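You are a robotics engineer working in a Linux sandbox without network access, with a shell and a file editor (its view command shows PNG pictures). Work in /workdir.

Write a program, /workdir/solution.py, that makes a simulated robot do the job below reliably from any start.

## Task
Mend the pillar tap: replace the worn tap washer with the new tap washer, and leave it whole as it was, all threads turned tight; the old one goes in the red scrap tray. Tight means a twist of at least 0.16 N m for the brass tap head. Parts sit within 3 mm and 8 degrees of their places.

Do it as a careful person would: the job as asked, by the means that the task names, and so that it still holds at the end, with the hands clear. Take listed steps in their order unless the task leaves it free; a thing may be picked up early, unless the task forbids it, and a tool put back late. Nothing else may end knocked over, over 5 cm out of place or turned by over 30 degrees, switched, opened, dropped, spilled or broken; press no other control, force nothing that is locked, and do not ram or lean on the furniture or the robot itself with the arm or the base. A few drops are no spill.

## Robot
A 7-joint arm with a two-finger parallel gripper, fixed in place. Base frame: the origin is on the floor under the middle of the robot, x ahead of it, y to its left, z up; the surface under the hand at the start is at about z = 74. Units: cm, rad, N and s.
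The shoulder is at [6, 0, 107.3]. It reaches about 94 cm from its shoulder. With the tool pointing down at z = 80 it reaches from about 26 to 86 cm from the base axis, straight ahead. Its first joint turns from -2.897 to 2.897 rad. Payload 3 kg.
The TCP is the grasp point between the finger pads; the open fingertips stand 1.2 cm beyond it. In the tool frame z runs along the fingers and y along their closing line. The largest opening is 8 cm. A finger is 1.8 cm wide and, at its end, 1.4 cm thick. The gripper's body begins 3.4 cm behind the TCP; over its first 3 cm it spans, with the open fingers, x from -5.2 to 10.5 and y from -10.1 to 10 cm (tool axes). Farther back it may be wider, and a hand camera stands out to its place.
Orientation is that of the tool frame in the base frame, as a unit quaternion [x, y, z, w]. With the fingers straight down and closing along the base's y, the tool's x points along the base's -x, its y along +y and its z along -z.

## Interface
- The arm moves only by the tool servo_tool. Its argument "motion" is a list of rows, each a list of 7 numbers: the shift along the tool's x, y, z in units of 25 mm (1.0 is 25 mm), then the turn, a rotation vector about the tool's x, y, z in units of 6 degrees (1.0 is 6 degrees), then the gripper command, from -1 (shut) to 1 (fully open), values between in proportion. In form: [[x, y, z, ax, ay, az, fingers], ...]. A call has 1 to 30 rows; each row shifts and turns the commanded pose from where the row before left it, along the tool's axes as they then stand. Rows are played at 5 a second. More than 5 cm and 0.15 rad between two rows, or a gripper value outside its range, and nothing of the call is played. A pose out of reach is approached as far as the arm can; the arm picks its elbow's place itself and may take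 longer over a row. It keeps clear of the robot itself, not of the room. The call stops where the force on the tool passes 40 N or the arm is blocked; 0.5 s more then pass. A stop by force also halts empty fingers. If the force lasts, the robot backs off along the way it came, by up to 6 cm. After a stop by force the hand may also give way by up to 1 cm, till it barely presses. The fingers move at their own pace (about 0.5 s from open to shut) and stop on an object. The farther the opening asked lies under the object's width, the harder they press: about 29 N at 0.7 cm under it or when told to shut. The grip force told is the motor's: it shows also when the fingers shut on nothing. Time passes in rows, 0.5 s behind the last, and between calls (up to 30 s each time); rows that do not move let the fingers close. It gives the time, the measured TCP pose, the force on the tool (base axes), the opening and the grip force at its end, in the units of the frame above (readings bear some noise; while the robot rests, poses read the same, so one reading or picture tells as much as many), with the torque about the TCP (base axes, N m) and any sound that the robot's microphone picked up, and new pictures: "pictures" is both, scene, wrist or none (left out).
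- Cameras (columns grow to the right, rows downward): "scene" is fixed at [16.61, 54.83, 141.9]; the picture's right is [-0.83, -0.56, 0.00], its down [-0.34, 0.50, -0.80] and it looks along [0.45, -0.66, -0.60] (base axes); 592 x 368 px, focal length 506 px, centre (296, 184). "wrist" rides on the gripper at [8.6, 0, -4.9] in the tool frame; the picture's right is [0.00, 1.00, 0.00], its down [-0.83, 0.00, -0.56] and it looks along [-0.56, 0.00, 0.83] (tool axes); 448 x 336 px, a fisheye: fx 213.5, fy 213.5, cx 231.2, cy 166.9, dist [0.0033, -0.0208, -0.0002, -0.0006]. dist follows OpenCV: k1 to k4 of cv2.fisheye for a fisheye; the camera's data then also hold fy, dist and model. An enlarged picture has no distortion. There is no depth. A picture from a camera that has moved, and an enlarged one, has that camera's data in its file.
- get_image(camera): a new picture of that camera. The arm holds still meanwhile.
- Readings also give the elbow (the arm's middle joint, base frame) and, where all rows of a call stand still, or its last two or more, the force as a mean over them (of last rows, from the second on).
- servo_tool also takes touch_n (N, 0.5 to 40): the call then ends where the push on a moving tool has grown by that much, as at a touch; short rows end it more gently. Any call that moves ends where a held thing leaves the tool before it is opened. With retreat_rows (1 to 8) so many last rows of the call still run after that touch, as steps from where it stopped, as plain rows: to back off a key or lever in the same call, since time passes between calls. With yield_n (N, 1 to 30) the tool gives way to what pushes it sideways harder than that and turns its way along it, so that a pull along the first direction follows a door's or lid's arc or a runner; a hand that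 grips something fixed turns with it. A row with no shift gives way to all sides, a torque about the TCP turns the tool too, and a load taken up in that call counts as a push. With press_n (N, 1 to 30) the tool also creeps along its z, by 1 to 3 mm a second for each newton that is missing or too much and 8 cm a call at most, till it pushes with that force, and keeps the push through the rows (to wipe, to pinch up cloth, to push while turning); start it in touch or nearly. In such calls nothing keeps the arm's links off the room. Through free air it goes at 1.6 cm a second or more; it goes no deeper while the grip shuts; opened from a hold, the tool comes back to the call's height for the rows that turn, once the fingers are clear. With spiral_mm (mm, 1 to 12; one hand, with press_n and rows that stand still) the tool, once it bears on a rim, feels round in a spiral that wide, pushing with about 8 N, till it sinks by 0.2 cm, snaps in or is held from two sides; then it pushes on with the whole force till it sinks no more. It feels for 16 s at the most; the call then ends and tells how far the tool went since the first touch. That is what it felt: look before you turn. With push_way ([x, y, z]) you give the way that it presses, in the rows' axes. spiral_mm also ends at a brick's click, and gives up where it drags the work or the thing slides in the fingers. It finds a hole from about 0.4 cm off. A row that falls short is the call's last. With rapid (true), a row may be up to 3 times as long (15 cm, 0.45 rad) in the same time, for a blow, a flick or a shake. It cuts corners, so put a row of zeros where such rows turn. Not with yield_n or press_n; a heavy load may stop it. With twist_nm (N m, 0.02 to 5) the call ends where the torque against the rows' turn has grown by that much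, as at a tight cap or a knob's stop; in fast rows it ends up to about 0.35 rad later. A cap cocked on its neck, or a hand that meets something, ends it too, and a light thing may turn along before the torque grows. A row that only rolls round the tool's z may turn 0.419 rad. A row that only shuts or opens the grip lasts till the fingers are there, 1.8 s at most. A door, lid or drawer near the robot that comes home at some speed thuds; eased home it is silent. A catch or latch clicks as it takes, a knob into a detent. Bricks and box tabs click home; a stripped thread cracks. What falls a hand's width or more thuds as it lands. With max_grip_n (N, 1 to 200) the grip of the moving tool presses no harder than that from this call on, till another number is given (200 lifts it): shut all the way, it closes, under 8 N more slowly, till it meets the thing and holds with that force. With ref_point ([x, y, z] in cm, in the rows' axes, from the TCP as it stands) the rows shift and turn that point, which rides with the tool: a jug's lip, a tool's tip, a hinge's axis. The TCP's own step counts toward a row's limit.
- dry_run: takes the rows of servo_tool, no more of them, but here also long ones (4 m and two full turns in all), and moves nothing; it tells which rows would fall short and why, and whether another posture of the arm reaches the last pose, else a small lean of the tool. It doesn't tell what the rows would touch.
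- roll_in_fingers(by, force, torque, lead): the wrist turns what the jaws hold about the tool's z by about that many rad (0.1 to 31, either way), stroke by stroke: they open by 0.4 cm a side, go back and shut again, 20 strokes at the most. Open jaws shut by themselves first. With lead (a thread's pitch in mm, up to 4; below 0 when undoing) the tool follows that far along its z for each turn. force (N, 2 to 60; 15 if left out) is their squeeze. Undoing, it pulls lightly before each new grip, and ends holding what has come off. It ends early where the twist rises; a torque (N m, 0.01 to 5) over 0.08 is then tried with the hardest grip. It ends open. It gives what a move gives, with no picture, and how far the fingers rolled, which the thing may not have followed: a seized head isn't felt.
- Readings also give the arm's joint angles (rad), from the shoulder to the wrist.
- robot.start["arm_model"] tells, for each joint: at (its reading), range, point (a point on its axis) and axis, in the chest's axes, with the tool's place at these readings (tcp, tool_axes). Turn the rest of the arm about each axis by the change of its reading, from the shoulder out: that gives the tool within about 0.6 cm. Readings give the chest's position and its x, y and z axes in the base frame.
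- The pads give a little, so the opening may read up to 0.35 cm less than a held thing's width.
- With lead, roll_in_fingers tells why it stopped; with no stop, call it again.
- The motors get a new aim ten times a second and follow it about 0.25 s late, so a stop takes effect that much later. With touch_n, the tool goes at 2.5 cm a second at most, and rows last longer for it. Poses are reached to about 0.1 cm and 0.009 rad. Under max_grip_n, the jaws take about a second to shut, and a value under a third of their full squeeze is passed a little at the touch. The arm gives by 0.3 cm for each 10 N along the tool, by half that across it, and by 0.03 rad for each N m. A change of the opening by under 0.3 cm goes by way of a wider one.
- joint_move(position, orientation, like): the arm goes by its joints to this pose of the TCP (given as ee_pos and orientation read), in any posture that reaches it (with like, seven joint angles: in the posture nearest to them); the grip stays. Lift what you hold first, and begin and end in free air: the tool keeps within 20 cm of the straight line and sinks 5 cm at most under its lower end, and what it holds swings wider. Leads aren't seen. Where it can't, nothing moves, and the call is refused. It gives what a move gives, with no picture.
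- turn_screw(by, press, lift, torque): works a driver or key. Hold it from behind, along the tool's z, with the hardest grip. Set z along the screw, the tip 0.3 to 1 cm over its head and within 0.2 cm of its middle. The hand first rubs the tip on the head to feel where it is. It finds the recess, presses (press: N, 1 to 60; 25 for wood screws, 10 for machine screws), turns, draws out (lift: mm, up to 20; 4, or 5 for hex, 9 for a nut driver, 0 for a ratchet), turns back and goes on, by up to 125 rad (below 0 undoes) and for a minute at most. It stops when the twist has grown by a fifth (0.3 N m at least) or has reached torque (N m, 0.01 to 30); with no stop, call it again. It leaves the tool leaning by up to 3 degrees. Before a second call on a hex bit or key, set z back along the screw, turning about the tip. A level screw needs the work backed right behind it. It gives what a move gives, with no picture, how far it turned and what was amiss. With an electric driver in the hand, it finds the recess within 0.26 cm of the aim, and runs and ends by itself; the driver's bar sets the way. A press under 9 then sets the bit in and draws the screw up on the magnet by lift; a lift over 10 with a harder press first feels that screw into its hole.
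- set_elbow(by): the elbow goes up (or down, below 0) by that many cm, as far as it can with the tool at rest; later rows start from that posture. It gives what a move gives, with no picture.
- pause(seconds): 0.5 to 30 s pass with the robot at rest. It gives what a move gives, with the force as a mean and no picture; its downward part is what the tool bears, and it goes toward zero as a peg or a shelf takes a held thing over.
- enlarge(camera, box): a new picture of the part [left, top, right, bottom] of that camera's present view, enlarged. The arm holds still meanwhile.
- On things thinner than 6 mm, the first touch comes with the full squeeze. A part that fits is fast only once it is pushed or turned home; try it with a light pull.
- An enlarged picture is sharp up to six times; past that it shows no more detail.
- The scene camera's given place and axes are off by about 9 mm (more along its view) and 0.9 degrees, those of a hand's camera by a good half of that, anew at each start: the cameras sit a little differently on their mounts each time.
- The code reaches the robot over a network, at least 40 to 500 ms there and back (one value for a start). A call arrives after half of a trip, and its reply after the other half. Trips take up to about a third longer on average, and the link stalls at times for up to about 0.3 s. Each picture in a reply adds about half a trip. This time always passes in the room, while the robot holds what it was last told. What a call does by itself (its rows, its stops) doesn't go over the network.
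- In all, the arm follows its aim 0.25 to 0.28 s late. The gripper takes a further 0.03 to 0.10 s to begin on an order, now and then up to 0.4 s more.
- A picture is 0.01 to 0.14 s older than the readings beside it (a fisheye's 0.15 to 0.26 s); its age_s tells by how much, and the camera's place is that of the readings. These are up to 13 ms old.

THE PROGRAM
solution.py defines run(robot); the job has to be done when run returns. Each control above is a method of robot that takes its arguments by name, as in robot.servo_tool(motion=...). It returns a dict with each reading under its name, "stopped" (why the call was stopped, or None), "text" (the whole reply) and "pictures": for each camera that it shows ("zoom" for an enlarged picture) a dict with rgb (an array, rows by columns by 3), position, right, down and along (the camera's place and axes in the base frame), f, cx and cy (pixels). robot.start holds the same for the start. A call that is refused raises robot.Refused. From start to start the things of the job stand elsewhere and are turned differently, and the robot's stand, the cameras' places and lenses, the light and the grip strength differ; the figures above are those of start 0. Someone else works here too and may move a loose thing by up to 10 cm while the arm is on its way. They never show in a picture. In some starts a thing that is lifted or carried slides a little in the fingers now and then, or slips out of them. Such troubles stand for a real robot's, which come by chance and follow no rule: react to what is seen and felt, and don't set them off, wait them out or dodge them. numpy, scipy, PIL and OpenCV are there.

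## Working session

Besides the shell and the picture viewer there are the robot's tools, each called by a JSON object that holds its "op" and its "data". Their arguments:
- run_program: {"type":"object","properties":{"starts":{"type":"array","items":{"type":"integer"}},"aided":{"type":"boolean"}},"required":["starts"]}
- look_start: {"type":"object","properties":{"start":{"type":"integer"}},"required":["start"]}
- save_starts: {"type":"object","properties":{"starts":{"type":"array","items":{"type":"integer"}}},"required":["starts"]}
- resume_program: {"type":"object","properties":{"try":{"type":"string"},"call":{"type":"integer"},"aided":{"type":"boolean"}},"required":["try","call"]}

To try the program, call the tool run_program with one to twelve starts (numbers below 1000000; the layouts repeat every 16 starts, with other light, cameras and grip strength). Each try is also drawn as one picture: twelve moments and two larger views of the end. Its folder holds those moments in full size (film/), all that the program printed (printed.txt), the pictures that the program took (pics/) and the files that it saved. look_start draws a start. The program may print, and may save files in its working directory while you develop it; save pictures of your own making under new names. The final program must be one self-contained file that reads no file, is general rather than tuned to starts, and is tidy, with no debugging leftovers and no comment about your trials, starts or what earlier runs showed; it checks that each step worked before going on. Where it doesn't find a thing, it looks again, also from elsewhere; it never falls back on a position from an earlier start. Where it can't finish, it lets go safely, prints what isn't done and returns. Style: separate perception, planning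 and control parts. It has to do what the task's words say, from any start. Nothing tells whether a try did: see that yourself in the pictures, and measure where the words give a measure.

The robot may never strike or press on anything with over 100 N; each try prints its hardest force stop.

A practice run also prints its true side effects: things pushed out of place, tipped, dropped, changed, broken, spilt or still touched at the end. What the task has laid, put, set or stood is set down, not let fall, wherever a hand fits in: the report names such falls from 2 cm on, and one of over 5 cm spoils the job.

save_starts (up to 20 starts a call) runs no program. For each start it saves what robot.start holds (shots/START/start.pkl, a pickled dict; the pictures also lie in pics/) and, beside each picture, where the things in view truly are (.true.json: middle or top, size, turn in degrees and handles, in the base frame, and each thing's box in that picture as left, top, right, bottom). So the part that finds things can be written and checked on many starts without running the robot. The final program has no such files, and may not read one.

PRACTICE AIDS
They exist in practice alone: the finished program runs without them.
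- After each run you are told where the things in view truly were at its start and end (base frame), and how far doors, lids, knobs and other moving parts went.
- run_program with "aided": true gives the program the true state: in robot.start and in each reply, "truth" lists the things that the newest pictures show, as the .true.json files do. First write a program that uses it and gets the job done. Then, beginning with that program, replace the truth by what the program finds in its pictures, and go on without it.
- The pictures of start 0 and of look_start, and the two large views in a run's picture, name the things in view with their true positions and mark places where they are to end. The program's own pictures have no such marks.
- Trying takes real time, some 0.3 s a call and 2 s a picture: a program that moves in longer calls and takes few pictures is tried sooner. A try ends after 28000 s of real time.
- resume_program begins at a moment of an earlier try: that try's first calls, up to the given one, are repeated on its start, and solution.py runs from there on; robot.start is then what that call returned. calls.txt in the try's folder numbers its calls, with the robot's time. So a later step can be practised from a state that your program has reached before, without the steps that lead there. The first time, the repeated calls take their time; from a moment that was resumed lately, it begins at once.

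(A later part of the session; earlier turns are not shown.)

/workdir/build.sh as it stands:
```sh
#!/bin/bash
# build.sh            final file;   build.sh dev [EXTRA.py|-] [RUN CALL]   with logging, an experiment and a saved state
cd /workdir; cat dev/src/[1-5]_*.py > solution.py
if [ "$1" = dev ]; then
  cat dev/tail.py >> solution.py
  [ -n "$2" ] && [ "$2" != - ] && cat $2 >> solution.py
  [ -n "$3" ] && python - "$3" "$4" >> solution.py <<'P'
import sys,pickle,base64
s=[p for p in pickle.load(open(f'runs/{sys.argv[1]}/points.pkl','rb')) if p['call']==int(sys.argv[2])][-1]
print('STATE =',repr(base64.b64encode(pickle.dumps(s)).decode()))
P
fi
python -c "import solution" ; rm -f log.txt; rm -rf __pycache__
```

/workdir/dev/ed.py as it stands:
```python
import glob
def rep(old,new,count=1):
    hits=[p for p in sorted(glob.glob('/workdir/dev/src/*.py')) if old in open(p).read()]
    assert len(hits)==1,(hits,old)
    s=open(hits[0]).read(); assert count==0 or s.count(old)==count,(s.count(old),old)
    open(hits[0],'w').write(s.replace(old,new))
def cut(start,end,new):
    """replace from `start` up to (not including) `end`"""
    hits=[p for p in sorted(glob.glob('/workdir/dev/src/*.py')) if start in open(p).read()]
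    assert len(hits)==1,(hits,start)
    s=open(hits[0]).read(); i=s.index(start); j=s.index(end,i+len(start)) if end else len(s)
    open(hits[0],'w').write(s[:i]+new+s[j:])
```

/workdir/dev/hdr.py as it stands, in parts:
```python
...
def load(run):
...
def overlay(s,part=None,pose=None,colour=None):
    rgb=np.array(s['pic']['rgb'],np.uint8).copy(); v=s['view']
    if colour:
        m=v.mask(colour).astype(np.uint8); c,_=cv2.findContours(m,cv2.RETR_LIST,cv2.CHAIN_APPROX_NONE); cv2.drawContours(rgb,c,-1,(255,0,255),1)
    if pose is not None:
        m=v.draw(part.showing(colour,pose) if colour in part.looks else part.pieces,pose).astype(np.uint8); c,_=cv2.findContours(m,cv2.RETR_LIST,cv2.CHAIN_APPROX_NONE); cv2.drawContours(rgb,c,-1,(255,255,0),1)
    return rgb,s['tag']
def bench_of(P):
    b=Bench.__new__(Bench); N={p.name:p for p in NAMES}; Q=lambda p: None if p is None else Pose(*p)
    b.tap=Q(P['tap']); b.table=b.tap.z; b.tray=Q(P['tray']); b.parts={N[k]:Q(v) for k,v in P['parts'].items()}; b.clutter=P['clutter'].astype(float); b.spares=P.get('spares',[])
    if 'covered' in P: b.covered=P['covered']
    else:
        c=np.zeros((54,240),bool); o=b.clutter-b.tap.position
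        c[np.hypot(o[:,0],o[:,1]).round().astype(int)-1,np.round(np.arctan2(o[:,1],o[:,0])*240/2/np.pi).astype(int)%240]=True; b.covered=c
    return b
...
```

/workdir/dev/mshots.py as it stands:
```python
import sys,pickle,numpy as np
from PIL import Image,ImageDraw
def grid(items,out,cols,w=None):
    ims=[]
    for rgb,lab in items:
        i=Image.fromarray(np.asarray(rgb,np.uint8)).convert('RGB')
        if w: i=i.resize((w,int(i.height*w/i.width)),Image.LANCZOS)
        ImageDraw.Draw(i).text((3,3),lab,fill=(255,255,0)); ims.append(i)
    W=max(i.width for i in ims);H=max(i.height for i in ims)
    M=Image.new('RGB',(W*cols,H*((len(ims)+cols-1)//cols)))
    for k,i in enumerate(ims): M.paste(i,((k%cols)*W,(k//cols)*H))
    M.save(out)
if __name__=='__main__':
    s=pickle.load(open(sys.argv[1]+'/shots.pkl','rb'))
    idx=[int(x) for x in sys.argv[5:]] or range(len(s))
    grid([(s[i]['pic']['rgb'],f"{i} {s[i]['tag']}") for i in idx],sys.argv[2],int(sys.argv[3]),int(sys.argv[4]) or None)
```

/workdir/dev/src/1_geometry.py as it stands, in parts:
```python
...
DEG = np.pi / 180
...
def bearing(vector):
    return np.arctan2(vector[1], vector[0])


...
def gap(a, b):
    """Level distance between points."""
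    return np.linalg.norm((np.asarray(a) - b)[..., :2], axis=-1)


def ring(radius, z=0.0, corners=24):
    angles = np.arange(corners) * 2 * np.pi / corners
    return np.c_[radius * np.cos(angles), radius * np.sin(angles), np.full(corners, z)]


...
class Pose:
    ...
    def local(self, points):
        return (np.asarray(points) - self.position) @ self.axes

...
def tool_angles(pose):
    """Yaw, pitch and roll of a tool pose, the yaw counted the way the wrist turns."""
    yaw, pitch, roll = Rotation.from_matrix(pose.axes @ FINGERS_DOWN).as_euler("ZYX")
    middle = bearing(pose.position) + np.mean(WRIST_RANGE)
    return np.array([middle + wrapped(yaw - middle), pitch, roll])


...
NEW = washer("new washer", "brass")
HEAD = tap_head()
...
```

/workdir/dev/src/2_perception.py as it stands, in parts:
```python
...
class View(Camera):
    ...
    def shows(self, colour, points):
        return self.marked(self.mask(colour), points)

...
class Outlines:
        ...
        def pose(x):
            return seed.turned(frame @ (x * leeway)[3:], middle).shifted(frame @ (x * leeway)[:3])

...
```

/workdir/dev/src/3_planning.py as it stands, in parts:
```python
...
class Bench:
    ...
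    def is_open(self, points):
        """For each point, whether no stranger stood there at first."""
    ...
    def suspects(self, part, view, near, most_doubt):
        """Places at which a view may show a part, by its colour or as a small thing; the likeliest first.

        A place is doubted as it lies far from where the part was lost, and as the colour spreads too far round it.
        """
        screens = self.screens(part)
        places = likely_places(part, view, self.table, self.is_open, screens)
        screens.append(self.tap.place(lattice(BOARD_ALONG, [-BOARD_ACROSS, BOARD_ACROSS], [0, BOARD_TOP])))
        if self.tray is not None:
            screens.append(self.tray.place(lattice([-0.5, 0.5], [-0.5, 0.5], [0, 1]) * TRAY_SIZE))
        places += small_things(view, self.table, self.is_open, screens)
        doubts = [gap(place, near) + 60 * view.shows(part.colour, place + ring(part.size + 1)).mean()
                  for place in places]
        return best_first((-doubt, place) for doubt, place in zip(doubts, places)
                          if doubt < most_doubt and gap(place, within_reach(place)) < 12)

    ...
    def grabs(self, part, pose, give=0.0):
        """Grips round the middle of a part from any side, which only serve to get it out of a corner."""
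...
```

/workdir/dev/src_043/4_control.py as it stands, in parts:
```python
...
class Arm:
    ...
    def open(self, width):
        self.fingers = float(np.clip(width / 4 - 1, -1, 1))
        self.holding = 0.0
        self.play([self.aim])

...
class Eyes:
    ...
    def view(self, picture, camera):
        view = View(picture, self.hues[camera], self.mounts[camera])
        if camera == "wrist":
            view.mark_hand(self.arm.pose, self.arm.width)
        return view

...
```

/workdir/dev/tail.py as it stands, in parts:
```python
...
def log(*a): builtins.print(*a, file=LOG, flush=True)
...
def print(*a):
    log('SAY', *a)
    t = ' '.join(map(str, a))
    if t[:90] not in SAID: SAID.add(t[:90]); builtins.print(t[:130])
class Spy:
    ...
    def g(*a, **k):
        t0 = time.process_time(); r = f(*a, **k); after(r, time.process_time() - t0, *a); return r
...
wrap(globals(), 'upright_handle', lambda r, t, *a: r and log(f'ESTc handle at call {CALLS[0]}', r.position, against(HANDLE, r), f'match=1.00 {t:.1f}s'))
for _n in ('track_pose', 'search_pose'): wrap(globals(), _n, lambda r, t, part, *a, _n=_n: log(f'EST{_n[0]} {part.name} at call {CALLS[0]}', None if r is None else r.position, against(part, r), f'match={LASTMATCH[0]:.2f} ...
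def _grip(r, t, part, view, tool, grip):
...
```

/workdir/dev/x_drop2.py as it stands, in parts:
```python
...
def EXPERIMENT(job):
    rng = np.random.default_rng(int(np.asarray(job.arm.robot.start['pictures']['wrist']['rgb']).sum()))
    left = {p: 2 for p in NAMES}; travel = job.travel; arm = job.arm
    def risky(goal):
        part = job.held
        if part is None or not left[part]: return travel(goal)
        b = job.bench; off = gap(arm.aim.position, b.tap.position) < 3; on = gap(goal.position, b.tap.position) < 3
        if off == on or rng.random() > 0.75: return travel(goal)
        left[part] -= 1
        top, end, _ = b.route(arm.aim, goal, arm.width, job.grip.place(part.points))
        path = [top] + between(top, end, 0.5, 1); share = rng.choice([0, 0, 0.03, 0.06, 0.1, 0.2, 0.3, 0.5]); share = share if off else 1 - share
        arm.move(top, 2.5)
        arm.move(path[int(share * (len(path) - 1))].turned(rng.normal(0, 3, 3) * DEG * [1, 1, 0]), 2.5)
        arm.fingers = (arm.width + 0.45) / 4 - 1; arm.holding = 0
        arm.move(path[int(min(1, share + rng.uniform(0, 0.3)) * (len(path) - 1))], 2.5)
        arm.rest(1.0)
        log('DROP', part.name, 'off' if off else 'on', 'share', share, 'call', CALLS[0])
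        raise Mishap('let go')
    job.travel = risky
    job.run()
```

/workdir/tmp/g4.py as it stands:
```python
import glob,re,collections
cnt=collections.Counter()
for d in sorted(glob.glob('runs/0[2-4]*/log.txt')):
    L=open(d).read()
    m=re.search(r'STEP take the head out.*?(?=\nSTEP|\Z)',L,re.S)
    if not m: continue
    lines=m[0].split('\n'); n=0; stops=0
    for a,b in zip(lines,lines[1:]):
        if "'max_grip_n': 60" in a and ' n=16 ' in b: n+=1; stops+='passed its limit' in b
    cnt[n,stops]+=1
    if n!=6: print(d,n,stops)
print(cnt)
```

```bash
cd /workdir && cat > tmp/e4.py <<'E'
import sys; sys.path.insert(0,'dev')
from ed import *
rep('''        A place is doubted as it lies far from where the part was lost, and as the colour spreads too far round it.
''','''        A place is doubted as it lies far from where the part was lost, and as strangers or the colour surround it.
''')
rep('''        doubts = [gap(place, near) + 60 * view.shows(part.colour, place + ring(part.size + 1)).mean()
                  for place in places]
''','''        rings = [place + ring(part.size + 1) for place in places]
        doubts = [gap(place, near) + 60 * np.mean(view.shows(part.colour, around) | ~self.is_open(around))
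                  for place, around in zip(places, rings)]
''')
E
python tmp/e4.py; python tmp/g7.py
```

```text
043_start13
  346 wrist    |    |
  356 wrist    |    |
  358 wrist    | (-1, 10)HIT   |
  360 wrist    | (-1, 10)HIT   |
  362 wrist    |    |
  364 wrist    | (-1, 10)HIT   |
  366 wrist    | (-1, 10)HIT   |
  368 wrist    | (39, 9) (48, 8)   |
  372 wrist    | (-1, 9)HIT (38, 9) (42, 7)   |
  376 wrist    |    |
  378 wrist    | (35, 9) (46, 7)   |
  380 wrist    | (34, 8)   |
  382 wrist    | (0, 9)HIT (33, 7) (45, 6)   |
  383 scene (-7, 0) (11, -8) (42, -8)   | (-7, 0) (11, -8) (-2, 9)HIT (35, 9) (42, 6)   |
043_start4
  480 wrist    |    |
  492 wrist    |    |
  494 wrist    |    |
  496 wrist    |    |
  498 wrist    |    |
  500 wrist    |    |
  502 wrist    |    |
  504 wrist    | (39, 9)   |
  506 wrist    | (39, 10)   |
  508 wrist    |    |
  510 wrist    | (36, 10) (47, 7)   |
  512 wrist    | (35, 9)   |
  514 wrist    | (33, 7) (45, 6)   |
  515 scene (0, -10) (-3, -31) (-3, -31) (40, -9)   | (0, -10) (-3, -31) (-3, -31) (28, -1) (30, -11) (32, 6) (40, -9) (39, 0) (47, -3)   |
043_start9
  222 wrist    |    |
  224 wrist    |    |
  226 wrist    |    |
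  228 wrist    |    |
  230 wrist    |    |
  234 wrist    |    |
  236 wrist    |    |
  240 wrist    | (40, 9) (38, 0) (32, 20)   |
  244 wrist    |    |
  246 wrist    | (36, 9) (46, 7)   |
  250 wrist    | (34, 8)   |
  252 wrist    | (33, 7) (46, 6)   |
  253 scene (-2, 6) (13, -7)   | (-2, 6) (13, -7) (38, 9) (42, 7)   |
043_start11
  348 wrist    |    |
  350 wrist    |    |
  362 wrist    |    |
  364 wrist    |    |
  375 wrist (14, 15)   | (14, 15)   |
  387 wrist    |    |
  389 wrist (35, 9) (40, 9)   | (35, 9) (40, 9)   |
```

```bash
cd /workdir && sed 's/left = {p: 2 for p in NAMES}/left = {WORN: 2, NEW: 3, HEAD: 1, HANDLE: 0}/; s/rng.choice(\[0, 0, 0.03, 0.06, 0.1, 0.2, 0.3, 0.5\])/rng.choice([0, 0, 0, 0.03, 0.06, 0.1])/' dev/x_drop2.py > dev/x_drop3.py && sed -i "s/for _n in ('track_pose', 'search_pose')/for _n in ('track_pose', 'search_pose', 'washer_in_bore')/" dev/tail.py && bash build.sh dev dev/x_drop3.py && awk 'length>120{print FILENAME": "FNR}' dev/src/*.py
```

```text
(no output)
```

{"op": "run_program", "data": {"starts": [4,5,6,9,12,13,1,2], "aided": true}}

```text
start 4: the program ran to its end; ended at 1110 s after 758 calls; force stops 1, the hardest at 40 N; side effects: none; picture: runs/044_start4/film.png
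truly, at the start (base frame, cm): new tap washer middle [45.9, 43.9, 75.7], turned -61.0 degrees; brass tap head middle [47.9, 53.6, 85.1], turned -45.0 degrees; cross handle middle [47.9, 53.6, 88.2], turned -45.0 degrees; scrap tray top [61.6, 43.3, 74.4], turned -49.0 degrees; red seal middle [65.3, 22.1, 74.6], turned -45.0 degrees; trap body middle [72.6, 30.9, 77.6], turned 45.0 degrees; red scrap tray middle [61.6, 43.3, 74.9], turned -49.0 degrees; black sealing ring middle [72.7, 16.1, 75.2], turned -45.0 degrees; seal rest middle [72.7, 16.1, 74.5], turned -45.0 degrees
truly, at the end (base frame, cm): brass tap head middle [47.9, 53.6, 85.1], turned -45.0 degrees; cross handle middle [47.9, 53.6, 88.2], turned 135.0 degrees; worn tap washer middle [61.3, 43.9, 75.2], turned -131.0 degrees; scrap tray top [61.6, 43.3, 74.4], turned -49.0 degrees; red scrap tray middle [61.6, 43.3, 74.9], turned -49.0 degrees; trap body middle [72.6, 30.9, 77.6], turned 45.0 degrees; red seal middle [65.3, 22.1, 74.6], turned -45.0 degrees; tap leaflet middle [57.9, 74.2, 87.3], turned -40.0 degrees; trap bottom middle [79.8, 23.2, 76.6], turned -45.0 degrees; black sealing ring middle [72.7, 16.1, 75.2], turned -45.0 degrees; seal rest middle [72.7, 16.1, 74.5], turned -45.0 degrees
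While trying to take the head out: let go
While trying to take the head out: the part slid in the fingers
While trying to take the head out: the part slipped out of the fingers
While trying to put the worn washer in the scrap tray: let go
While trying to put the new washer in: let go
While trying to put the new washer in: the part slipped out of the fingers
While trying to push the handle on: the part slipped out of the fingers
The tap is mended.

start 5: the program ran to its end; ended at 939 s after 703 calls; force stops 0; side effects: none; picture: runs/044_start5/film.png
truly, at the start (base frame, cm): new tap washer middle [77.5, 23.4, 75.7], turned -39.0 degrees; brass tap head middle [66.8, 34.0, 85.1], turned -90.0 degrees; cross handle middle [66.8, 34.0, 88.2], turned -90.0 degrees; scrap tray top [47.5, 28.6, 74.4], turned 103.0 degrees
truly, at the end (base frame, cm): brass tap head middle [66.8, 34.0, 85.1], turned 149.0 degrees; cross handle middle [66.8, 34.0, 88.2], turned -90.0 degrees; worn tap washer middle [46.7, 28.3, 75.2], turned 22.0 degrees; scrap tray top [47.5, 28.7, 74.4], turned 103.0 degrees; red scrap tray middle [47.5, 28.7, 74.9], turned 103.0 degrees; red seal middle [56.8, -0.5, 74.6], turned -90.0 degrees; trap body middle [68.2, 0.5, 77.6], turned 0.0 degrees
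While trying to put the worn washer in the scrap tray: let go
While trying to put the new washer in: the new washer has moved
While trying to screw the head in tight: let go
While trying to screw the head in tight: the fingers didn't shut on the tap head
The tap is mended.

start 6: the program ran to its end; ended at 883 s after 1663 calls; force stops 0; side effects: none; picture: runs/044_start6/film.png
truly, at the start (base frame, cm): new tap washer middle [38.4, 61.8, 75.7], turned -128.0 degrees; brass tap head middle [47.9, 67.7, 85.1], turned -45.0 degrees; cross handle middle [47.9, 67.7, 88.2], turned -45.0 degrees; scrap tray top [44.2, 47.5, 74.4], turned -23.0 degrees; red scrap tray middle [44.2, 47.5, 74.9], turned -23.0 degrees; red seal middle [65.3, 36.3, 74.6], turned -45.0 degrees; trap body middle [72.6, 45.1, 77.6], turned 45.0 degrees; black sealing ring middle [72.7, 30.3, 75.2], turned -45.0 degrees; seal rest middle [72.7, 30.3, 74.5], turned -45.0 degrees
truly, at the end (base frame, cm): brass tap head middle [47.9, 67.7, 85.1], turned -106.0 degrees; cross handle middle [47.9, 67.7, 88.2], turned -45.0 degrees; worn tap washer middle [44.1, 47.6, 76.1], turned -55.0 degrees; scrap tray top [44.2, 47.5, 74.4], turned -23.0 degrees; red scrap tray middle [44.2, 47.5, 74.9], turned -23.0 degrees; red seal middle [65.3, 36.3, 74.6], turned -45.0 degrees; trap body middle [72.6, 45.1, 77.6], turned 45.0 degrees
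While trying to take the head out: let go
While trying to put the new washer in: let go
While trying to screw the head in tight: the table has no free spot
The tap is mended.

start 9: the program ran to its end; ended at 1244 s after 727 calls; force stops 0; side effects: none; picture: runs/044_start9/film.png
truly, at the start (base frame, cm): new tap washer middle [27.9, 49.4, 75.7], turned 52.0 degrees; brass tap head middle [47.9, 53.6, 85.1], turned -45.0 degrees; cross handle middle [47.9, 53.6, 88.2], turned -45.0 degrees; scrap tray top [47.5, 36.7, 74.4], turned -63.0 degrees; red scrap tray middle [47.5, 36.7, 74.9], turned -63.0 degrees; red seal middle [65.3, 22.1, 74.6], turned -45.0 degrees; trap body middle [72.6, 30.9, 77.6], turned 45.0 degrees
truly, at the end (base frame, cm): brass tap head middle [47.9, 53.6, 85.1], turned 16.0 degrees; cross handle middle [47.9, 53.6, 88.2], turned -45.0 degrees; worn tap washer middle [47.6, 35.7, 75.2], turned 56.0 degrees; scrap tray top [47.6, 36.7, 74.4], turned -63.0 degrees; red scrap tray middle [47.6, 36.7, 74.9], turned -63.0 degrees; trap body middle [72.6, 30.9, 77.6], turned 45.0 degrees; red seal middle [65.3, 22.1, 74.6], turned -45.0 degrees; tap leaflet middle [70.4, 65.0, 87.3], turned -43.0 degrees
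While trying to take the head out: let go
While trying to put the worn washer in the scrap tray: let go
While trying to put the new washer in: let go
While trying to screw the head in tight: the part slipped out of the fingers
The tap is mended.

start 12: the program ran to its end; ended at 1001 s after 613 calls; force stops 0; side effects: none; picture: runs/044_start12/film.png
truly, at the start (base frame, cm): new tap washer middle [49.5, 66.8, 75.7], turned 49.0 degrees; brass tap head middle [51.5, 57.1, 85.1], turned -45.0 degrees; cross handle middle [51.5, 57.1, 88.2], turned -45.0 degrees; scrap tray top [64.0, 42.4, 74.4], turned -31.0 degrees
truly, at the end (base frame, cm): brass tap head middle [51.5, 57.1, 85.1], turned -106.0 degrees; cross handle middle [51.5, 57.1, 88.2], turned 45.0 degrees; worn tap washer middle [63.9, 42.6, 76.1], turned -8.0 degrees; scrap tray top [64.0, 42.5, 74.4], turned -31.0 degrees; red scrap tray middle [64.0, 42.5, 74.9], turned -31.0 degrees; trap body middle [76.2, 34.5, 77.6], turned 45.0 degrees; red seal middle [68.8, 25.7, 74.6], turned -45.0 degrees; tap leaflet middle [65.0, 72.4, 87.3], turned -44.0 degrees; trap bottom middle [83.3, 26.7, 76.6], turned -45.0 degrees; black sealing ring middle [76.2, 19.7, 75.2], turned -45.0 degrees; seal rest middle [76.2, 19.7, 74.5], turned -45.0 degrees
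While trying to take the head out: let go
While trying to put the new washer in: let go
While trying to screw the head in tight: the part slipped out of the fingers
While trying to push the handle on: the part slipped out of the fingers
The tap is mended.

start 13: the program ran to its end; ended at 744 s after 557 calls; force stops 0; side effects: none; picture: runs/044_start13/film.png
truly, at the start (base frame, cm): new tap washer middle [43.8, 53.2, 75.7], turned -37.0 degrees; brass tap head middle [44.4, 64.2, 85.1], turned -45.0 degrees; cross handle middle [44.4, 64.2, 88.2], turned -45.0 degrees; scrap tray top [49.7, 44.7, 74.4], turned -62.0 degrees; red scrap tray middle [49.7, 44.7, 74.9], turned -62.0 degrees; red seal middle [61.7, 32.7, 74.6], turned -45.0 degrees; trap body middle [69.1, 41.5, 77.6], turned 45.0 degrees; black sealing ring middle [69.2, 26.7, 75.2], turned -45.0 degrees; seal rest middle [69.2, 26.7, 74.5], turned -45.0 degrees
truly, at the end (base frame, cm): new tap washer middle [44.4, 64.2, 82.9], turned -25.0 degrees; brass tap head middle [47.7, 74.8, 75.4], turned -122.0 degrees; cross handle middle [30.5, 56.2, 75.0], turned -58.0 degrees; worn tap washer middle [49.9, 45.0, 75.2], turned 34.0 degrees; scrap tray top [49.7, 44.7, 74.4], turned -62.0 degrees; tap leaflet middle [58.0, 81.8, 87.3], turned -34.0 degrees; red scrap tray middle [49.7, 44.7, 74.9], turned -62.0 degrees; trap body middle [69.1, 41.5, 77.6], turned 45.0 degrees
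While trying to take the head out: let go
While trying to screw the head in tight: the fingers met something on their way to the tap head
While trying to screw the head in tight: the hand doesn't fit round the tap head
Not done: screw the head in tight; push the handle on; see that the worn washer is still in the tray

start 1: the program ran to its end; ended at 469 s after 320 calls; force stops 0; side effects: none; picture: runs/044_start1/film.png
truly, at the start (base frame, cm): new tap washer middle [62.8, 23.5, 75.7], turned -51.0 degrees; brass tap head middle [66.8, 14.0, 85.1], turned -90.0 degrees; cross handle middle [66.8, 14.0, 88.2], turned -90.0 degrees; scrap tray top [61.9, -5.3, 74.4], turned -117.0 degrees
truly, at the end (base frame, cm): new tap washer middle [74.8, 6.5, 74.8], turned 151.0 degrees; brass tap head middle [49.6, 32.3, 75.4], turned -28.0 degrees; cross handle middle [49.2, 13.1, 75.0], turned -91.0 degrees; worn tap washer middle [62.0, -5.2, 76.1], turned 131.0 degrees; scrap tray top [61.9, -5.3, 74.4], turned -117.0 degrees; tap leaflet middle [86.8, 4.2, 87.3], turned -86.0 degrees; red scrap tray middle [61.9, -5.3, 74.9], turned -117.0 degrees; trap body middle [68.2, -19.5, 77.6], turned 0.0 degrees; red seal middle [56.8, -20.5, 74.6], turned -90.0 degrees
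While trying to take the handle off: the part slipped out of the fingers
While trying to take the head out: let go
While trying to put the worn washer in the scrap tray: let go
While trying to put the new washer in: let go
While trying to put the new washer in: the hand doesn't fit round the new washer
Not done: put the new washer in; screw the head in tight; push the handle on; see that the worn washer is still in the tray

start 2: the program ran to its end; ended at 683 s after 501 calls; force stops 0; side effects: none; picture: runs/044_start2/film.png
truly, at the start (base frame, cm): new tap washer middle [33.6, 54.4, 75.7], turned -133.0 degrees; brass tap head middle [51.5, 50.1, 85.1], turned -45.0 degrees; cross handle middle [51.5, 50.1, 88.2], turned -45.0 degrees; scrap tray top [57.6, 33.7, 74.4], turned -53.0 degrees
truly, at the end (base frame, cm): brass tap head middle [51.5, 50.1, 85.1], turned 134.0 degrees; cross handle middle [51.5, 50.1, 88.2], turned -45.0 degrees; worn tap washer middle [57.7, 33.7, 76.1], turned -139.0 degrees; scrap tray top [57.6, 33.7, 74.4], turned -53.0 degrees; red scrap tray middle [57.6, 33.7, 74.9], turned -53.0 degrees; trap body middle [76.2, 27.4, 77.6], turned 45.0 degrees; red seal middle [68.8, 18.6, 74.6], turned -45.0 degrees; black sealing ring middle [76.2, 12.6, 75.2], turned -45.0 degrees; seal rest middle [76.2, 12.6, 74.5], turned -45.0 degrees; trap bottom middle [83.3, 19.7, 76.6], turned -45.0 degrees
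While trying to take the head out: let go
While trying to put the worn washer in the scrap tray: let go
The tap is mended.
```

```bash
cd /workdir; for s in 4 5 6 9 12 13 1 2; do echo == $s; grep -n "SAY\|DROP\|^ESTw\|GRAB\|PINCH\|passed its limit" runs/044_start$s/log.txt | grep -v "let go" | sed 's/While trying to//' | cut -c1-150; done
```

```text
== 4
147:DROP tap head off share 0.0 call 171
167:  193 n=16  p=[45.81 54.37 85.94] a=[162.1  -0.8   0.2] F=[-9.4, 6.2, 0.2] Tz=-0.09 w=1.8 g=40.2 q=[ 0.38  0.77  0.65  1.68 -0.55  0.89 -1.57] e=1
168:SAY  take the head out: the part slid in the fingers
171:SAY  take the head out: the part slipped out of the fingers
231:DROP worn washer off share 0.1 call 264
243:ESTw worn washer at call 281 None  match=0.31 1.0s
253:GRAB open 4.9 worn washer at [-0.6  -0.2   1.04] angles [ 45. -15.   0.] then [  2.01 -12.5 ]
284:ESTw worn washer at call 333 None  match=0.00 0.9s
315:DROP new washer on share 0.9 call 374
324:ESTw new washer at call 385 [47.91 53.23 81.79] err=[-0.01  0.01 -0.02] tilt=35.5/35 dyaw=-5.0 match=0.98 1.0s
342:DROP new washer off share 0.0 call 403
353:GRAB open 5.1 new washer at [-0.47  0.08  1.35] angles [22.5  0.   0. ] then [  2. -10.]
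384:PINCH new washer at [-1.18 -0.03  2.41] angles [131.08  50.     0.  ] then [  0.57 -40.  ]
401:SAY  put the new washer in: the part slipped out of the fingers
425:DROP new washer on share 0.97 call 499
434:ESTw new washer at call 510 [47.88 53.7  81.24] err=[-0.06  0.07  0.04] tilt=2.3/0 dyaw=-3.8 match=0.97 0.9s
570:SAY  push the handle on: the part slipped out of the fingers
579:PINCH handle at [1.74 1.74 0.13] angles [149.91  50.     0.  ] then [  0.99 -50.  ]
646:SAY The tap is mended.
== 5
183:DROP worn washer off share 0.0 call 214
207:GRAB open 4.2 worn washer at [-0.57  0.04  0.81] angles [97.5 30.   0. ] then [ 2.  32.5]
240:ESTw worn washer at call 281 None  match=0.00 0.9s
260:SAY  put the new washer in: the new washer has moved
277:PINCH new washer at [0.  0.  3.3] angles [165.  23.   0.] then [ 0.02 22.5 ]
361:DROP tap head on share 1.0 call 436
377:GRAB open 5.5 tap head at [-0.11  0.21  2.1 ] angles [172.5  -7.5   0. ] then [ 2.13 50.  ]
408:PINCH tap head at [-0.    0.    4.05] angles [37.65  0.    0.  ] then [  0.01 -45.  ]
421:SAY  screw the head in tight: the fingers didn't shut on the tap head
433:PINCH tap head at [0.   0.   4.65] angles [39.01  0.    0.  ] then [  0. -45.]
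591:SAY The tap is mended.
== 6
153:DROP tap head off share 0.06 call 178
215:DROP new washer on share 1.0 call 254
228:ESTw new washer at call 272 [47.53 67.67 81.74] err=[-0.06 -0.01  0.03] tilt=28.6/28 dyaw=-7.1 match=0.95 1.0s
244:DROP new washer off share 0.0 call 288
253:ESTw new washer at call 299 [47.87 67.77 81.28] err=[-0.02 -0.02  0.08] tilt=0.4/0 dyaw=-3.3 match=0.95 0.8s
293:GRAB open 5.6 tap head at [0.15 0.2  2.07] angles [7.5 0.  0. ] then [2. 0.]
327:PINCH tap head at [-0.45 -0.25  4.23] angles [233.58 -15.     0.  ] then [ 0.64 75.  ]
438:SAY  screw the head in tight: the table has no free spot
538:SAY  screw the head in tight: the table has no free spot
638:SAY  screw the head in tight: the table has no free spot
738:SAY  screw the head in tight: the table has no free spot
838:SAY  screw the head in tight: the table has no free spot
938:SAY  screw the head in tight: the table has no free spot
1038:SAY  screw the head in tight: the table has no free spot
1138:SAY  screw the head in tight: the table has no free spot
1238:SAY  screw the head in tight: the table has no free spot
1338:SAY  screw the head in tight: the table has no free spot
1438:SAY  screw the head in tight: the table has no free spot
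1587:SAY The tap is mended.
== 9
155:DROP tap head off share 0.03 call 179
192:DROP worn washer off share 0.06 call 224
201:ESTw worn washer at call 235 [47.71 53.17 81.85] err=[-0.07 -0.01  0.02] tilt=36.3/35 dyaw=2.7 match=0.96 0.9s
218:DROP worn washer off share 0.0 call 252
232:GRAB open 4.9 worn washer at [-0.53  0.19  1.1 ] angles [52.5 -7.5  0. ] then [ 2.01 -2.5 ]
261:ESTw worn washer at call 308 None  match=0.00 0.8s
296:DROP new washer on share 1.0 call 355
305:ESTw new washer at call 366 [48.33 53.48 82.07] err=[ 0.05 -0.18  0.07] tilt=49.4/53 dyaw=-1.3 match=0.92 0.8s
324:DROP new washer off share 0.0 call 385
333:ESTw new washer at call 396 [47.8  53.65 81.22] err=[-0.11 -0.    0.01] tilt=3.3/0 dyaw=-2.2 match=0.94 0.9s
367:PINCH tap head at [-0.55  0.34  4.51] angles [  0.2 -25.    0. ] then [ 0.1 75. ]
384:SAY  screw the head in tight: the part slipped out of the fingers
397:PINCH tap head at [-0.63 -0.36  4.47] angles [251.19 -25.     0.  ] then [ 0.21 75.  ]
414:SAY  screw the head in tight: the part slipped out of the fingers
429:PINCH tap head at [-0.55  0.36  4.51] angles [ 52.43 -25.     0.  ] then [ 0.11 75.  ]
446:SAY  screw the head in tight: the part slipped out of the fingers
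460:PINCH tap head at [-0.58  0.31  4.18] angles [101.19  40.     0.  ] then [  0.83 -47.5 ]
614:SAY The tap is mended.
== 12
140:DROP tap head off share 0.03 call 164
156:ESTw worn washer at call 183 [51.1  56.94 81.84] err=[ 0.01 -0.06  0.11] tilt=30.4/28 dyaw=-7.2 match=0.94 1.0s
209:DROP new washer on share 1.0 call 246
218:ESTw new washer at call 257 [51.46 57.11 81.28] err=[-0.   -0.03  0.08] tilt=2.0/0 dyaw=4.6 match=0.97 1.0s
255:PINCH tap head at [-0.52 -0.3   4.21] angles [ 87.96 -34.     0.  ] then [ 0.02 70.  ]
279:SAY  screw the head in tight: the part slipped out of the fingers
293:PINCH tap head at [-0.62 -0.28  4.48] angles [-55.88 -25.     0.  ] then [ 0.22 75.  ]
417:SAY  push the handle on: the part slipped out of the fingers
426:PINCH handle at [ 1.75 -1.74  0.18] angles [ 59.9 -25.    0. ] then [ 0.95 77.5 ]
445:SAY  push the handle on: the part slipped out of the fingers
454:PINCH handle at [ 1.75 -1.74  0.17] angles [ 59.73 -25.     0.  ] then [ 0.96 77.5 ]
521:SAY The tap is mended.
== 13
142:DROP tap head off share 0.03 call 166
171:ESTw worn washer at call 206 None  match=0.00 0.9s
257:GRAB open 7.8 tap head at [-0.14 -0.28  2.85] angles [217.5  22.5   0. ] then [ 2.  22.5]
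269:SAY  screw the head in tight: the fingers met something on their way to the tap head
290:GRAB open 7.8 tap head at [-0.14 -0.27  2.85] angles [ 37.5 -22.5   0. ] then [  2.  -22.5]
298:SAY  screw the head in tight: the fingers met something on their way to the tap head
315:SAY  screw the head in tight: the hand doesn't fit round the tap head
332:GRAB open 7.8 tap head at [-0.14 -0.27  2.85] angles [217.5  22.5   0. ] then [ 2.  22.5]
340:SAY  screw the head in tight: the fingers met something on their way to the tap head
359:GRAB open 7.8 tap head at [-0.15 -0.28  2.85] angles [ 37.5 -22.5   0. ] then [  2.  -22.5]
369:SAY  screw the head in tight: the fingers met something on their way to the tap head
388:SAY  screw the head in tight: the hand doesn't fit round the tap head
405:GRAB open 7.8 tap head at [-0.12 -0.26  2.86] angles [217.5  22.5   0. ] then [ 2.  22.5]
414:SAY  screw the head in tight: the fingers met something on their way to the tap head
433:GRAB open 7.8 tap head at [-0.13 -0.27  2.85] angles [ 37.5 -22.5   0. ] then [  2.  -22.5]
444:SAY  screw the head in tight: the fingers met something on their way to the tap head
463:SAY  screw the head in tight: the hand doesn't fit round the tap head
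466:SAY Not done: screw the head in tight; push the handle on; see that the worn washer is still in the tray
== 1
65:SAY  take the handle off: the part slipped out of the fingers
147:DROP tap head off share 0.03 call 169
181:DROP worn washer off share 0.06 call 211
249:DROP new washer on share 0.97 call 294
259:SAY  put the new washer in: the hand doesn't fit round the new washer
265:SAY  put the new washer in: the hand doesn't fit round the new washer
271:SAY  put the new washer in: the hand doesn't fit round the new washer
274:SAY Not done: put the new washer in; screw the head in tight; push the handle on; see that the worn washer is still in the tray
== 2
147:DROP tap head off share 0.0 call 171
216:DROP worn washer off share 0.06 call 249
229:PINCH worn washer at [0.  0.  3.3] angles [135.  40.   0.] then [ 0. 40.]
430:SAY The tap is mended.
```

```bash
cd /workdir && cat > f.sh <<'E'
#!/bin/bash
sed -n "$2" runs/$1/log.txt | sed "s/stopped in row/row/; s/the force on the tool changed by as much as was.*/touch/; s/ q=.*e=[0-9.]*//; s/ Tz=[-0-9.]*//; s/  */ /g" | grep -v "n=1 p\|every row is in" | cut -c1-${3:-150}
E
chmod +x f.sh; ./f.sh 044_start4 148,176p 190; echo; ./f.sh 044_start6 326,343p 330; ./f.sh 044_start6 1439,1448p 200; echo; ./f.sh 044_start9 366,385p;  ./f.sh 044_start9 397,415p; ./f.sh 044_start12 255,280p
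```

```text
SAY While trying to take the head out: let go
STEP take the head out POINT call=171 t=231.5
 172 n=18 p=[40.76 54.16 89.85] a=[21.9 -0. 0.2] F=[-0.2, -0.3, -0.9] w=3.37 g=0.0 
 176 n=2 p=[40.69 53.99 91.61] a=[22.1 -0.2 -0.2] F=[-1.0, -0.4, -0.6] w=7.98 g=0.0 
 177 n=5 p=[45.96 54.11 91.72] a=[-12.2 0. 0. ] F=[-0.1, -0.2, -0.4] w=7.98 g=0.0 
 180 n=13 p=[47.54 51.68 91.78] a=[78.1 -0.1 -0.2] F=[0.1, -0.6, 0.9] w=7.98 g=0.0 
ESTs tap head at call 182 [47.96 53.67 82.53] err=[ 0.07 0.07 -0.07] tilt=0.1/0 dyaw=-1.3 match=0.95 5.6s
 184 n=11 p=[47.86 53.84 92.32] a=[ 3.2 0. -0.1] F=[0.5, -0.4, 0.5] w=7.98 g=0.1 
 186 n=3 p=[47.88 53.7 90.81] a=[ 3.4 0. -0.1] F=[-0.3, 0.0, -0.9] w=4.38 g=0.0 
 189 n=13 {'touch_n': 5} p=[48.01 53.68 85.71] a=[ 3.9 0. -0.1] F=[0.6, 0.4, -0.3] w=4.38 g=0.0 
 191 n=3 {'max_grip_n': 60} p=[47.99 53.61 85.7 ] a=[ 3.9 0. -0.1] F=[-0.8, -2.8, 0.2] w=2.94 g=42.0 
 193 n=16 p=[45.81 54.37 85.94] a=[162.1 -0.8 0.2] F=[-9.4, 6.2, 0.2] w=1.8 g=40.2 row 16: the force on the tool passed its limit at 40 N (the
SAY While trying to take the head out: the part slid in the fingers
STEP take the head out POINT call=193 t=272.2
 194 n=5 {'touch_n': 4.5} p=[45.46 54.48 85.97] a=[161.9 -0.7 0.2] F=[-3.6, 0.9, -0.7] w=0.0 g=0.1 row 3: touch
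SAY While trying to take the head out: the part slipped out of the fingers
STEP take the head out POINT call=194 t=273.5
 196 n=24 p=[43.85 54.72 88.52] a=[-10.3 -0.3 0. ] F=[-0.3, 0.1, -0.2] w=0.0 g=2.3 

PINCH tap head at [-0.45 -0.25 4.23] angles [233.58 -15. 0. ] then [ 0.64 75. ]
 388 n=19 p=[30.59 70.71 87.02] a=[233.5 -15.1 -0.2] F=[0.6, 0.4, -0.3] w=7.99 g=0.1 
 389 n=2 p=[30.6 70.83 81.46] a=[233.4 -15.1 -0.1] F=[-0.3, 1.4, 0.4] w=7.99 g=0.1 
 still 0.98
 393 n=3 p=[30.55 70.84 79.98] a=[233.4 -15.1 -0.1] F=[-0.3, 0.6, 0.3] w=3.57 g=0.2 
 395 n=11 {'touch_n': 5} p=[30.63 70.54 75.66] a=[233.3 -14.9 -0. ] F=[0.3, 0.1, 0.6] w=3.57 g=0.0 
 still 0.98
 402 n=3 {'max_grip_n': 60} p=[30.63 70.51 75.6 ] a=[233.9 -14.6 -0.2] F=[0.2, -0.2, -0.5] w=2.09 g=35.1 
 403 n=2 p=[30.67 70.55 77.09] a=[233.9 -14.6 -0.2] F=[0.0, -0.1, -1.8] w=2.09 g=35.5 
 404 dry would fall short: row 1, 2, 3, 4, 5 (row 1: joint 4 at its end (1 is at the shoulder); short by 2.0 cm and 0.646 rad; no clear posture reaches the last pose from here)
 405 dry would fall short: row 1, 2, 3 (row 1: joint 4 at its end (1 is at the shoulder); short by 4.4 cm and 0.855 rad; another posture of the arm reaches the last pose)
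STEP screw the head in tight POINT call=1489 t=638.4
GRIP tap head at call 1491 shift=[0. 0. 0.] swing=[0. 0. 0.] new err=[0.08 0.03 0. ] tilt=102.3/102 dyaw=2.0 old err=[0.08 0.03 0. ] tilt=102.3/102 dyaw=2.0 match=0.91 0.9s
 1492 n=2 p=[30.66 70.56 93.67] a=[233.9 -14.6 -0.2] F=[0.4, -0.1, -1.0] w=2.09 g=34.6 
 1493 dry would fall short: row 1, 2, 3, 4, 5 (row 1: joint 4 at its end (1 is at the shoulder); short by 1.6 cm and 0.646 rad; no clear posture reaches the last pose from here)
 1495 n=15 p=[29.88 69.71 93.75] a=[171.6 72.6 -0.2] F=[-0.2, 0.5, -2.0] w=2.09 g=35.3 
 1496 n=4 p=[29.74 69.63 85.51] a=[171.8 72.5 0.1] F=[-1.0, -0.3, -0.9] w=2.09 g=35.2 
GRIP tap head at call 1498 shift=[0. 0. 0.] swing=[0. 0. 0.] new err=[ 0.05 -0.04 0.03] tilt=15.2/15 dyaw=-0.5 old err=[ 0.05 -0.04 0.03] tilt=15.2/15 dyaw=-0.5 match=0.96 0.6s
 1499 dry would fall short: row 1, 2, 3 (row 1: the arm is stretched; short by 0.3 cm and 0.489 rad; no clear posture reaches the last pose from here)

PINCH tap head at [-0.55 0.34 4.51] angles [ 0.2 -25. 0. ] then [ 0.1 75. ]
 439 n=19 p=[22.12 43.02 87.39] a=[ -0. -25. -0.3] F=[0.1, -0.1, -0.1] w=8.0 g=0.1 
 440 n=2 p=[22.16 43.06 81.09] a=[ 0.2 -25. -0.5] F=[-0.4, 0.2, -0.3] w=8.0 g=0.0 
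 still 0.98
 444 n=3 p=[22.06 43.13 79.81] a=[ 0.2 -24.8 -0.5] F=[-0.2, 0.1, -0.5] w=3.59 g=0.1 
 446 n=11 {'touch_n': 5} p=[22.13 43.16 75.78] a=[ 0. -25. 0.] F=[-0.5, 0.3, 0.5] w=3.59 g=0.0 
 still 0.94
 452 n=3 {'max_grip_n': 60} p=[22.09 43.15 75.63] a=[ 0.1 -25. -0. ] F=[0.5, 0.3, -0.2] w=2.1 g=41.3 
 453 n=2 p=[22.01 43.1 76.99] a=[ 0.1 -25. -0. ] F=[0.2, 0.6, -2.6] w=2.1 g=40.8 
 455 n=4 p=[22.17 43.06 85.69] a=[ 0.2 -25.1 -0.1] F=[-0.1, 0.5, -2.5] w=2.1 g=41.3 
 456 n=25 p=[21.6 43.52 85.64] a=[92.1 35.1 -0.1] F=[-0.4, -0.4, 0.3] w=0.0 g=31.7 row 17: the held thing left the tool; the commanded pose is
SAY While trying to screw the head in tight: the part slipped out of the fingers
STEP screw the head in tight POINT call=456 t=763.3
PINCH tap head at [-0.63 -0.36 4.47] angles [251.19 -25. 0. ] then [ 0.21 75. ]
 475 n=30 p=[31.48 53.43 87.53] a=[236.5 -23.2 -0. ] F=[0.5, -0.2, 0.2] w=7.98 g=0.1 
 476 n=2 p=[30.45 53.54 87.48] a=[251.2 -24.7 0.2] F=[0.5, 0.0, 0.7] w=7.98 g=0.1 
 477 n=2 p=[30.35 53.62 81.43] a=[250.9 -25. 0.2] F=[-0.3, 0.4, -0.1] w=7.98 g=0.1 
 still 0.98
 481 n=3 p=[30.44 53.72 80.11] a=[251. -24.7 0.1] F=[-0.4, -0.7, 0.6] w=3.52 g=0.0 
 483 n=11 {'touch_n': 5} p=[30.37 53.63 75.72] a=[250.9 -25. 0.2] F=[-0.4, -0.5, -0.3] w=3.52 g=0.0 
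 still 0.97
 489 n=3 {'max_grip_n': 60} p=[30.22 53.69 75.7 ] a=[251. -25.3 0.3] F=[0.1, 0.5, -0.3] w=2.1 g=40.7 
 490 n=2 p=[30.26 53.69 77.11] a=[251. -25.3 0.3] F=[0.6, 0.0, -1.5] w=2.1 g=40.7 
 492 n=4 p=[30.13 53.58 85.49] a=[251. -25.3 0.3] F=[-0.2, 0.8, 0.5] w=0.0 g=30.9 row 4: the held thing left the tool; the commanded pose is 
SAY While trying to screw the head in tight: the part slipped out of the fingers
STEP screw the head in tight POINT call=492 t=825.9
PINCH tap head at [-0.52 -0.3 4.21] angles [ 87.96 -34. 0. ] then [ 0.02 70. ]
 303 n=7 p=[46.11 30.08 87.02] a=[ 88.1 -34. -0. ] F=[-0.7, 0.7, -0.4] w=7.98 g=0.0 
 304 n=2 p=[46.3 30.23 81.1 ] a=[ 87.9 -33.9 0.3] F=[-0.8, 0.3, -0.2] w=7.98 g=0.1 
 still 0.96
 308 n=3 p=[46.16 30.2 79.87] a=[ 87.9 -34. 0.2] F=[0.8, -0.4, -0.5] w=3.56 g=0.1 
 312 n=11 {'touch_n': 5} p=[45.89 30.14 75.87] a=[ 88.2 -34.3 -0.4] F=[0.0, -0.1, -0.2] w=3.56 g=0.0 
 still 0.96
 318 n=3 {'max_grip_n': 60} p=[46.14 30.11 75.78] a=[ 87.8 -34.3 0.3] F=[-0.5, 0.8, 0.4] w=2.14 g=34.5 
 319 n=2 p=[46.16 30.08 77.33] a=[ 88. -34.1 0. ] F=[0.1, 0.2, -1.2] w=2.14 g=34.0 
 321 n=4 p=[46.14 29.91 85.25] a=[ 87.9 -34. 0.1] F=[0.0, 0.2, -2.2] w=2.14 g=34.4 
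 322 n=16 p=[45.13 31.34 85.23] a=[138.8 70. -0.4] F=[0.9, 0.4, -2.2] w=2.14 g=33.9 
GRIP tap head at call 324 shift=[0. 0.03 0.09] swing=[-0.01 5.87 -0.03] new err=[-0.09 -0.01 0.06] tilt=6.3/4 dyaw=-1.0 old err=[-0.13 0.07 0.09] tilt
 327 n=3 p=[45.19 31.39 85.48] a=[124.1 62.4 0. ] F=[-0.2, 0.2, -1.6] w=2.14 g=34.0 
 329 n=3 p=[45.31 31.57 80.81] a=[124.2 62.5 0. ] F=[0.2, 0.0, -0.6] w=0.0 g=23.2 row 3: the held thing left the tool; the commanded pose is 
SAY While trying to screw the head in tight: the part slipped out of the fingers
STEP screw the head in tight POINT call=329 t=520.9
```

```bash
cd /workdir && python tmp/g4.py | tail -3; cat > tmp/g8.py <<'E'
exec(open('dev/hdr.py').read())
ims=[]
for run,part in (('044_start1',NEW),('044_start13',HEAD)):
    S,P=load(run); b=bench_of(P); pose=b.parts[part]
    print(run,b.tap.local(pose.place(part.middle)),'axis',pose.axes[:,2]@b.tap.axes, 'reach',gap(pose.position,0),'yaw',b.tap.yaw/DEG,bearing(pose.position)/DEG)
    c=b.tap.local(b.clutter); m=b.tap.local(pose.place(part.middle)); near=c[abs(c[:,0]-m[0])<1]; print('clutter',near[np.argsort(near[:,1])][:6].tolist())
    for s in S[-2:]: ims.append(overlay(s,part,pose))
    for give in (0,2.5,3.5,5): 
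        G=b.grabs(part,pose,give); print(give,len(G),[(tool_angles(g.tool)/DEG).round().tolist() for g in G[:5]])
grid(ims,'tmp/o.png',4,400)
E
python tmp/g8.py; ./f.sh 044_start13 257,300p
```

```text
runs/044_start6/log.txt 0 0
runs/044_start9/log.txt 0 0
Counter({(6, 0): 46, (7, 0): 29, (0, 0): 9, (7, 1): 1})
044_start1 [7.27 8.22 0.89] axis [ 0.81 -0.45 -0.38] reach 76.01136871428162 yaw -91.99999999999999 5.864847438541081
clutter [[7.516517848016858, -53.47698561029697, 21.815146190415646], [7.372309979609144, -52.48141191572971, 19.877646190415646], [7.2361825043555035, -51.49337330968055, 18.002646190415646], [7.100055029101864, -50.505334703631384, 16.127646190415646], [6.95584716069415, -49.50976100906413, 14.190146190415646], [8.250382963542817, -49.308209581397335, 12.315146190415646]]
0 0 []
2.5 0 []
3.5 0 []
5 9 [[158.0, 8.0, 0.0], [165.0, 8.0, 0.0], [150.0, 8.0, 0.0], [180.0, 7.0, 0.0], [172.0, 8.0, 0.0]]
044_start13 [-5.45  9.78  1.31] axis [-0.97 -0.12 -0.22] reach 88.45504901930106 yaw -46.0 55.57141444943555
clutter [[-4.708843226351233, -53.79249044760525, 23.705533736161442], [-6.114686891503548, -53.651276143173625, 23.705533736161442], [-4.618442258901405, -52.79915466814889, 21.830533736161442], [-6.002192202635006, -52.65755471637539, 21.830533736161442], [-4.528041291451574, -51.80581888869251, 19.893033736161442], [-5.889697513766463, -51.66383328957714, 19.893033736161442]]
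0 0 []
2.5 8 [[45.0, -7.0, -0.0], [45.0, -15.0, 0.0], [225.0, 15.0, 0.0], [248.0, 15.0, 0.0], [232.0, 15.0, 0.0]]
3.5 13 [[45.0, 0.0, 0.0], [45.0, -7.0, -0.0], [38.0, -7.0, -0.0], [248.0, 15.0, 0.0], [37.0, -15.0, 0.0]]
5 34 [[97.0, -7.0, -0.0], [38.0, -7.0, -0.0], [37.0, 0.0, 0.0], [105.0, -15.0, 0.0], [45.0, 0.0, 0.0]]
GRAB open 7.8 tap head at [-0.14 -0.28 2.85] angles [217.5 22.5 0. ] then [ 2. 22.5]
 320 n=19 p=[45.04 69.73 88.73] a=[218. 22.2 -0. ] F=[0.2, 0.0, -0.3] w=7.97 g=0.1 
 321 n=3 p=[47.91 74.8 81.36] a=[217.9 22.1 0. ] F=[0.0, 0.0, 1.9] w=7.97 g=0.0 
 still 0.94
 325 n=3 p=[47.86 74.78 79.71] a=[217.9 22.1 0. ] F=[0.4, 0.3, 0.2] w=7.97 g=0.1 
 329 n=11 {'touch_n': 5} p=[48.02 74.9 78.75] a=[217.6 22.9 0. ] F=[1.0, -0.3, 0.3] w=7.97 g=0.2 row 6: touch
 330 n=5 p=[47.95 74.86 83.13] a=[217.6 22.3 0. ] F=[-0.8, 0.3, -0.2] w=7.97 g=0.1 
SAY While trying to screw the head in tight: the fingers met something on their way to the tap head
STEP screw the head in tight POINT call=330 t=464.9
 331 n=3 p=[45.15 69.78 88.63] a=[217.5 22.4 0. ] F=[0.0, -0.3, -0.3] w=7.97 g=0.2 
 332 n=18 p=[44.99 68.14 88.64] a=[87.4 0.2 0.1] F=[-0.6, -0.4, 0.6] w=7.97 g=0.0 
 338 n=17 p=[42.69 69.47 88.66] a=[-32.9 0.1 -0.4] F=[0.0, -0.6, 0.0] w=7.97 g=0.0 
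ESTt tap head at call 341 [50.04 72.92 76.03] err=[-0. 0.03 -0.06] tilt=102.8/103 dyaw=0.7 match=0.95 0.6s
 343 n=4 p=[42.34 64.23 87.51] a=[-4.6 0.1 -0. ] F=[-0.1, 0.1, 0.2] w=7.97 g=0.0 
 346 n=13 p=[44.31 62.08 87.52] a=[85.5 0.2 0.3] F=[0.7, -0.5, 0.5] w=7.97 g=0.1 
ESTt new washer at call 348 [44.37 64.11 81.23] err=[-0.03 -0.09 0.03] tilt=0.1/0 dyaw=-7.4 match=0.98 0.2s
 349 dry would fall short: row 1, 2 (row 1: the arm is stretched; short by 3.4 cm and 0.175 rad; no clear posture reaches the last pose from here)
 350 dry would fall short: row 1, 2 (row 1: the arm is stretched; short by 0.6 cm and 0.017 rad; no clear posture reaches the last pose from here)
 351 dry would fall short: row 3, 4 (row 3: the arm is stretched; short by 0.8 cm and 0.122 rad; no clear posture reaches the last pose from here)
 352 dry would fall short: row 4 (row 4: the arm is stretched; short by 6.0 cm and 0.0 rad; no clear posture reaches the last pose from here)
 353 dry would fall short: row 4 (row 4: the arm is stretched; short by 6.0 cm and 0.0 rad; no clear posture reaches the last pose from here)
 354 dry would fall short: row 4 (row 4: the arm is stretched; short by 8.0 cm and 0.0 rad; no clear posture reaches the last pose from here)
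GRAB open 7.8 tap head at [-0.14 -0.27 2.85] angles [ 37.5 -22.5 0. ] then [ 2. -22.5]
 356 n=8 p=[45.16 69.76 87.52] a=[ 37. -22.1 0.4] F=[0.1, 0.2, -0.2] w=7.97 g=0.0 
 357 n=3 p=[47.93 74.81 81.47] a=[ 37.2 -22.1 0.2] F=[-0.2, 0.0, -0.4] w=7.97 g=0.1 
 still 0.96
 361 n=3 p=[47.92 74.82 80.02] a=[ 37.1 -22.2 0.3] F=[-0.1, -0.1, -0.6] w=7.97 g=0.0 
 362 n=11 {'touch_n': 5} p=[48. 74.86 78.12] a=[ 37.4 -22.1 0.5] F=[0.6, 0.5, 1.2] w=7.97 g=0.1 row 7: touch
 363 n=5 p=[47.94 74.85 82.39] a=[ 37.4 -22. 0.3] F=[-0.2, -1.6, 0.4] w=7.97 g=0.1 
SAY While trying to screw the head in tight: the fingers met something on their way to the tap head
STEP screw the head in tight POINT call=363 t=506.4
 364 n=2 p=[44.96 69.73 87.15] a=[ 37.5 -22.3 -0. ] F=[0.4, 0.2, -0.4] w=7.97 g=0.1 
```

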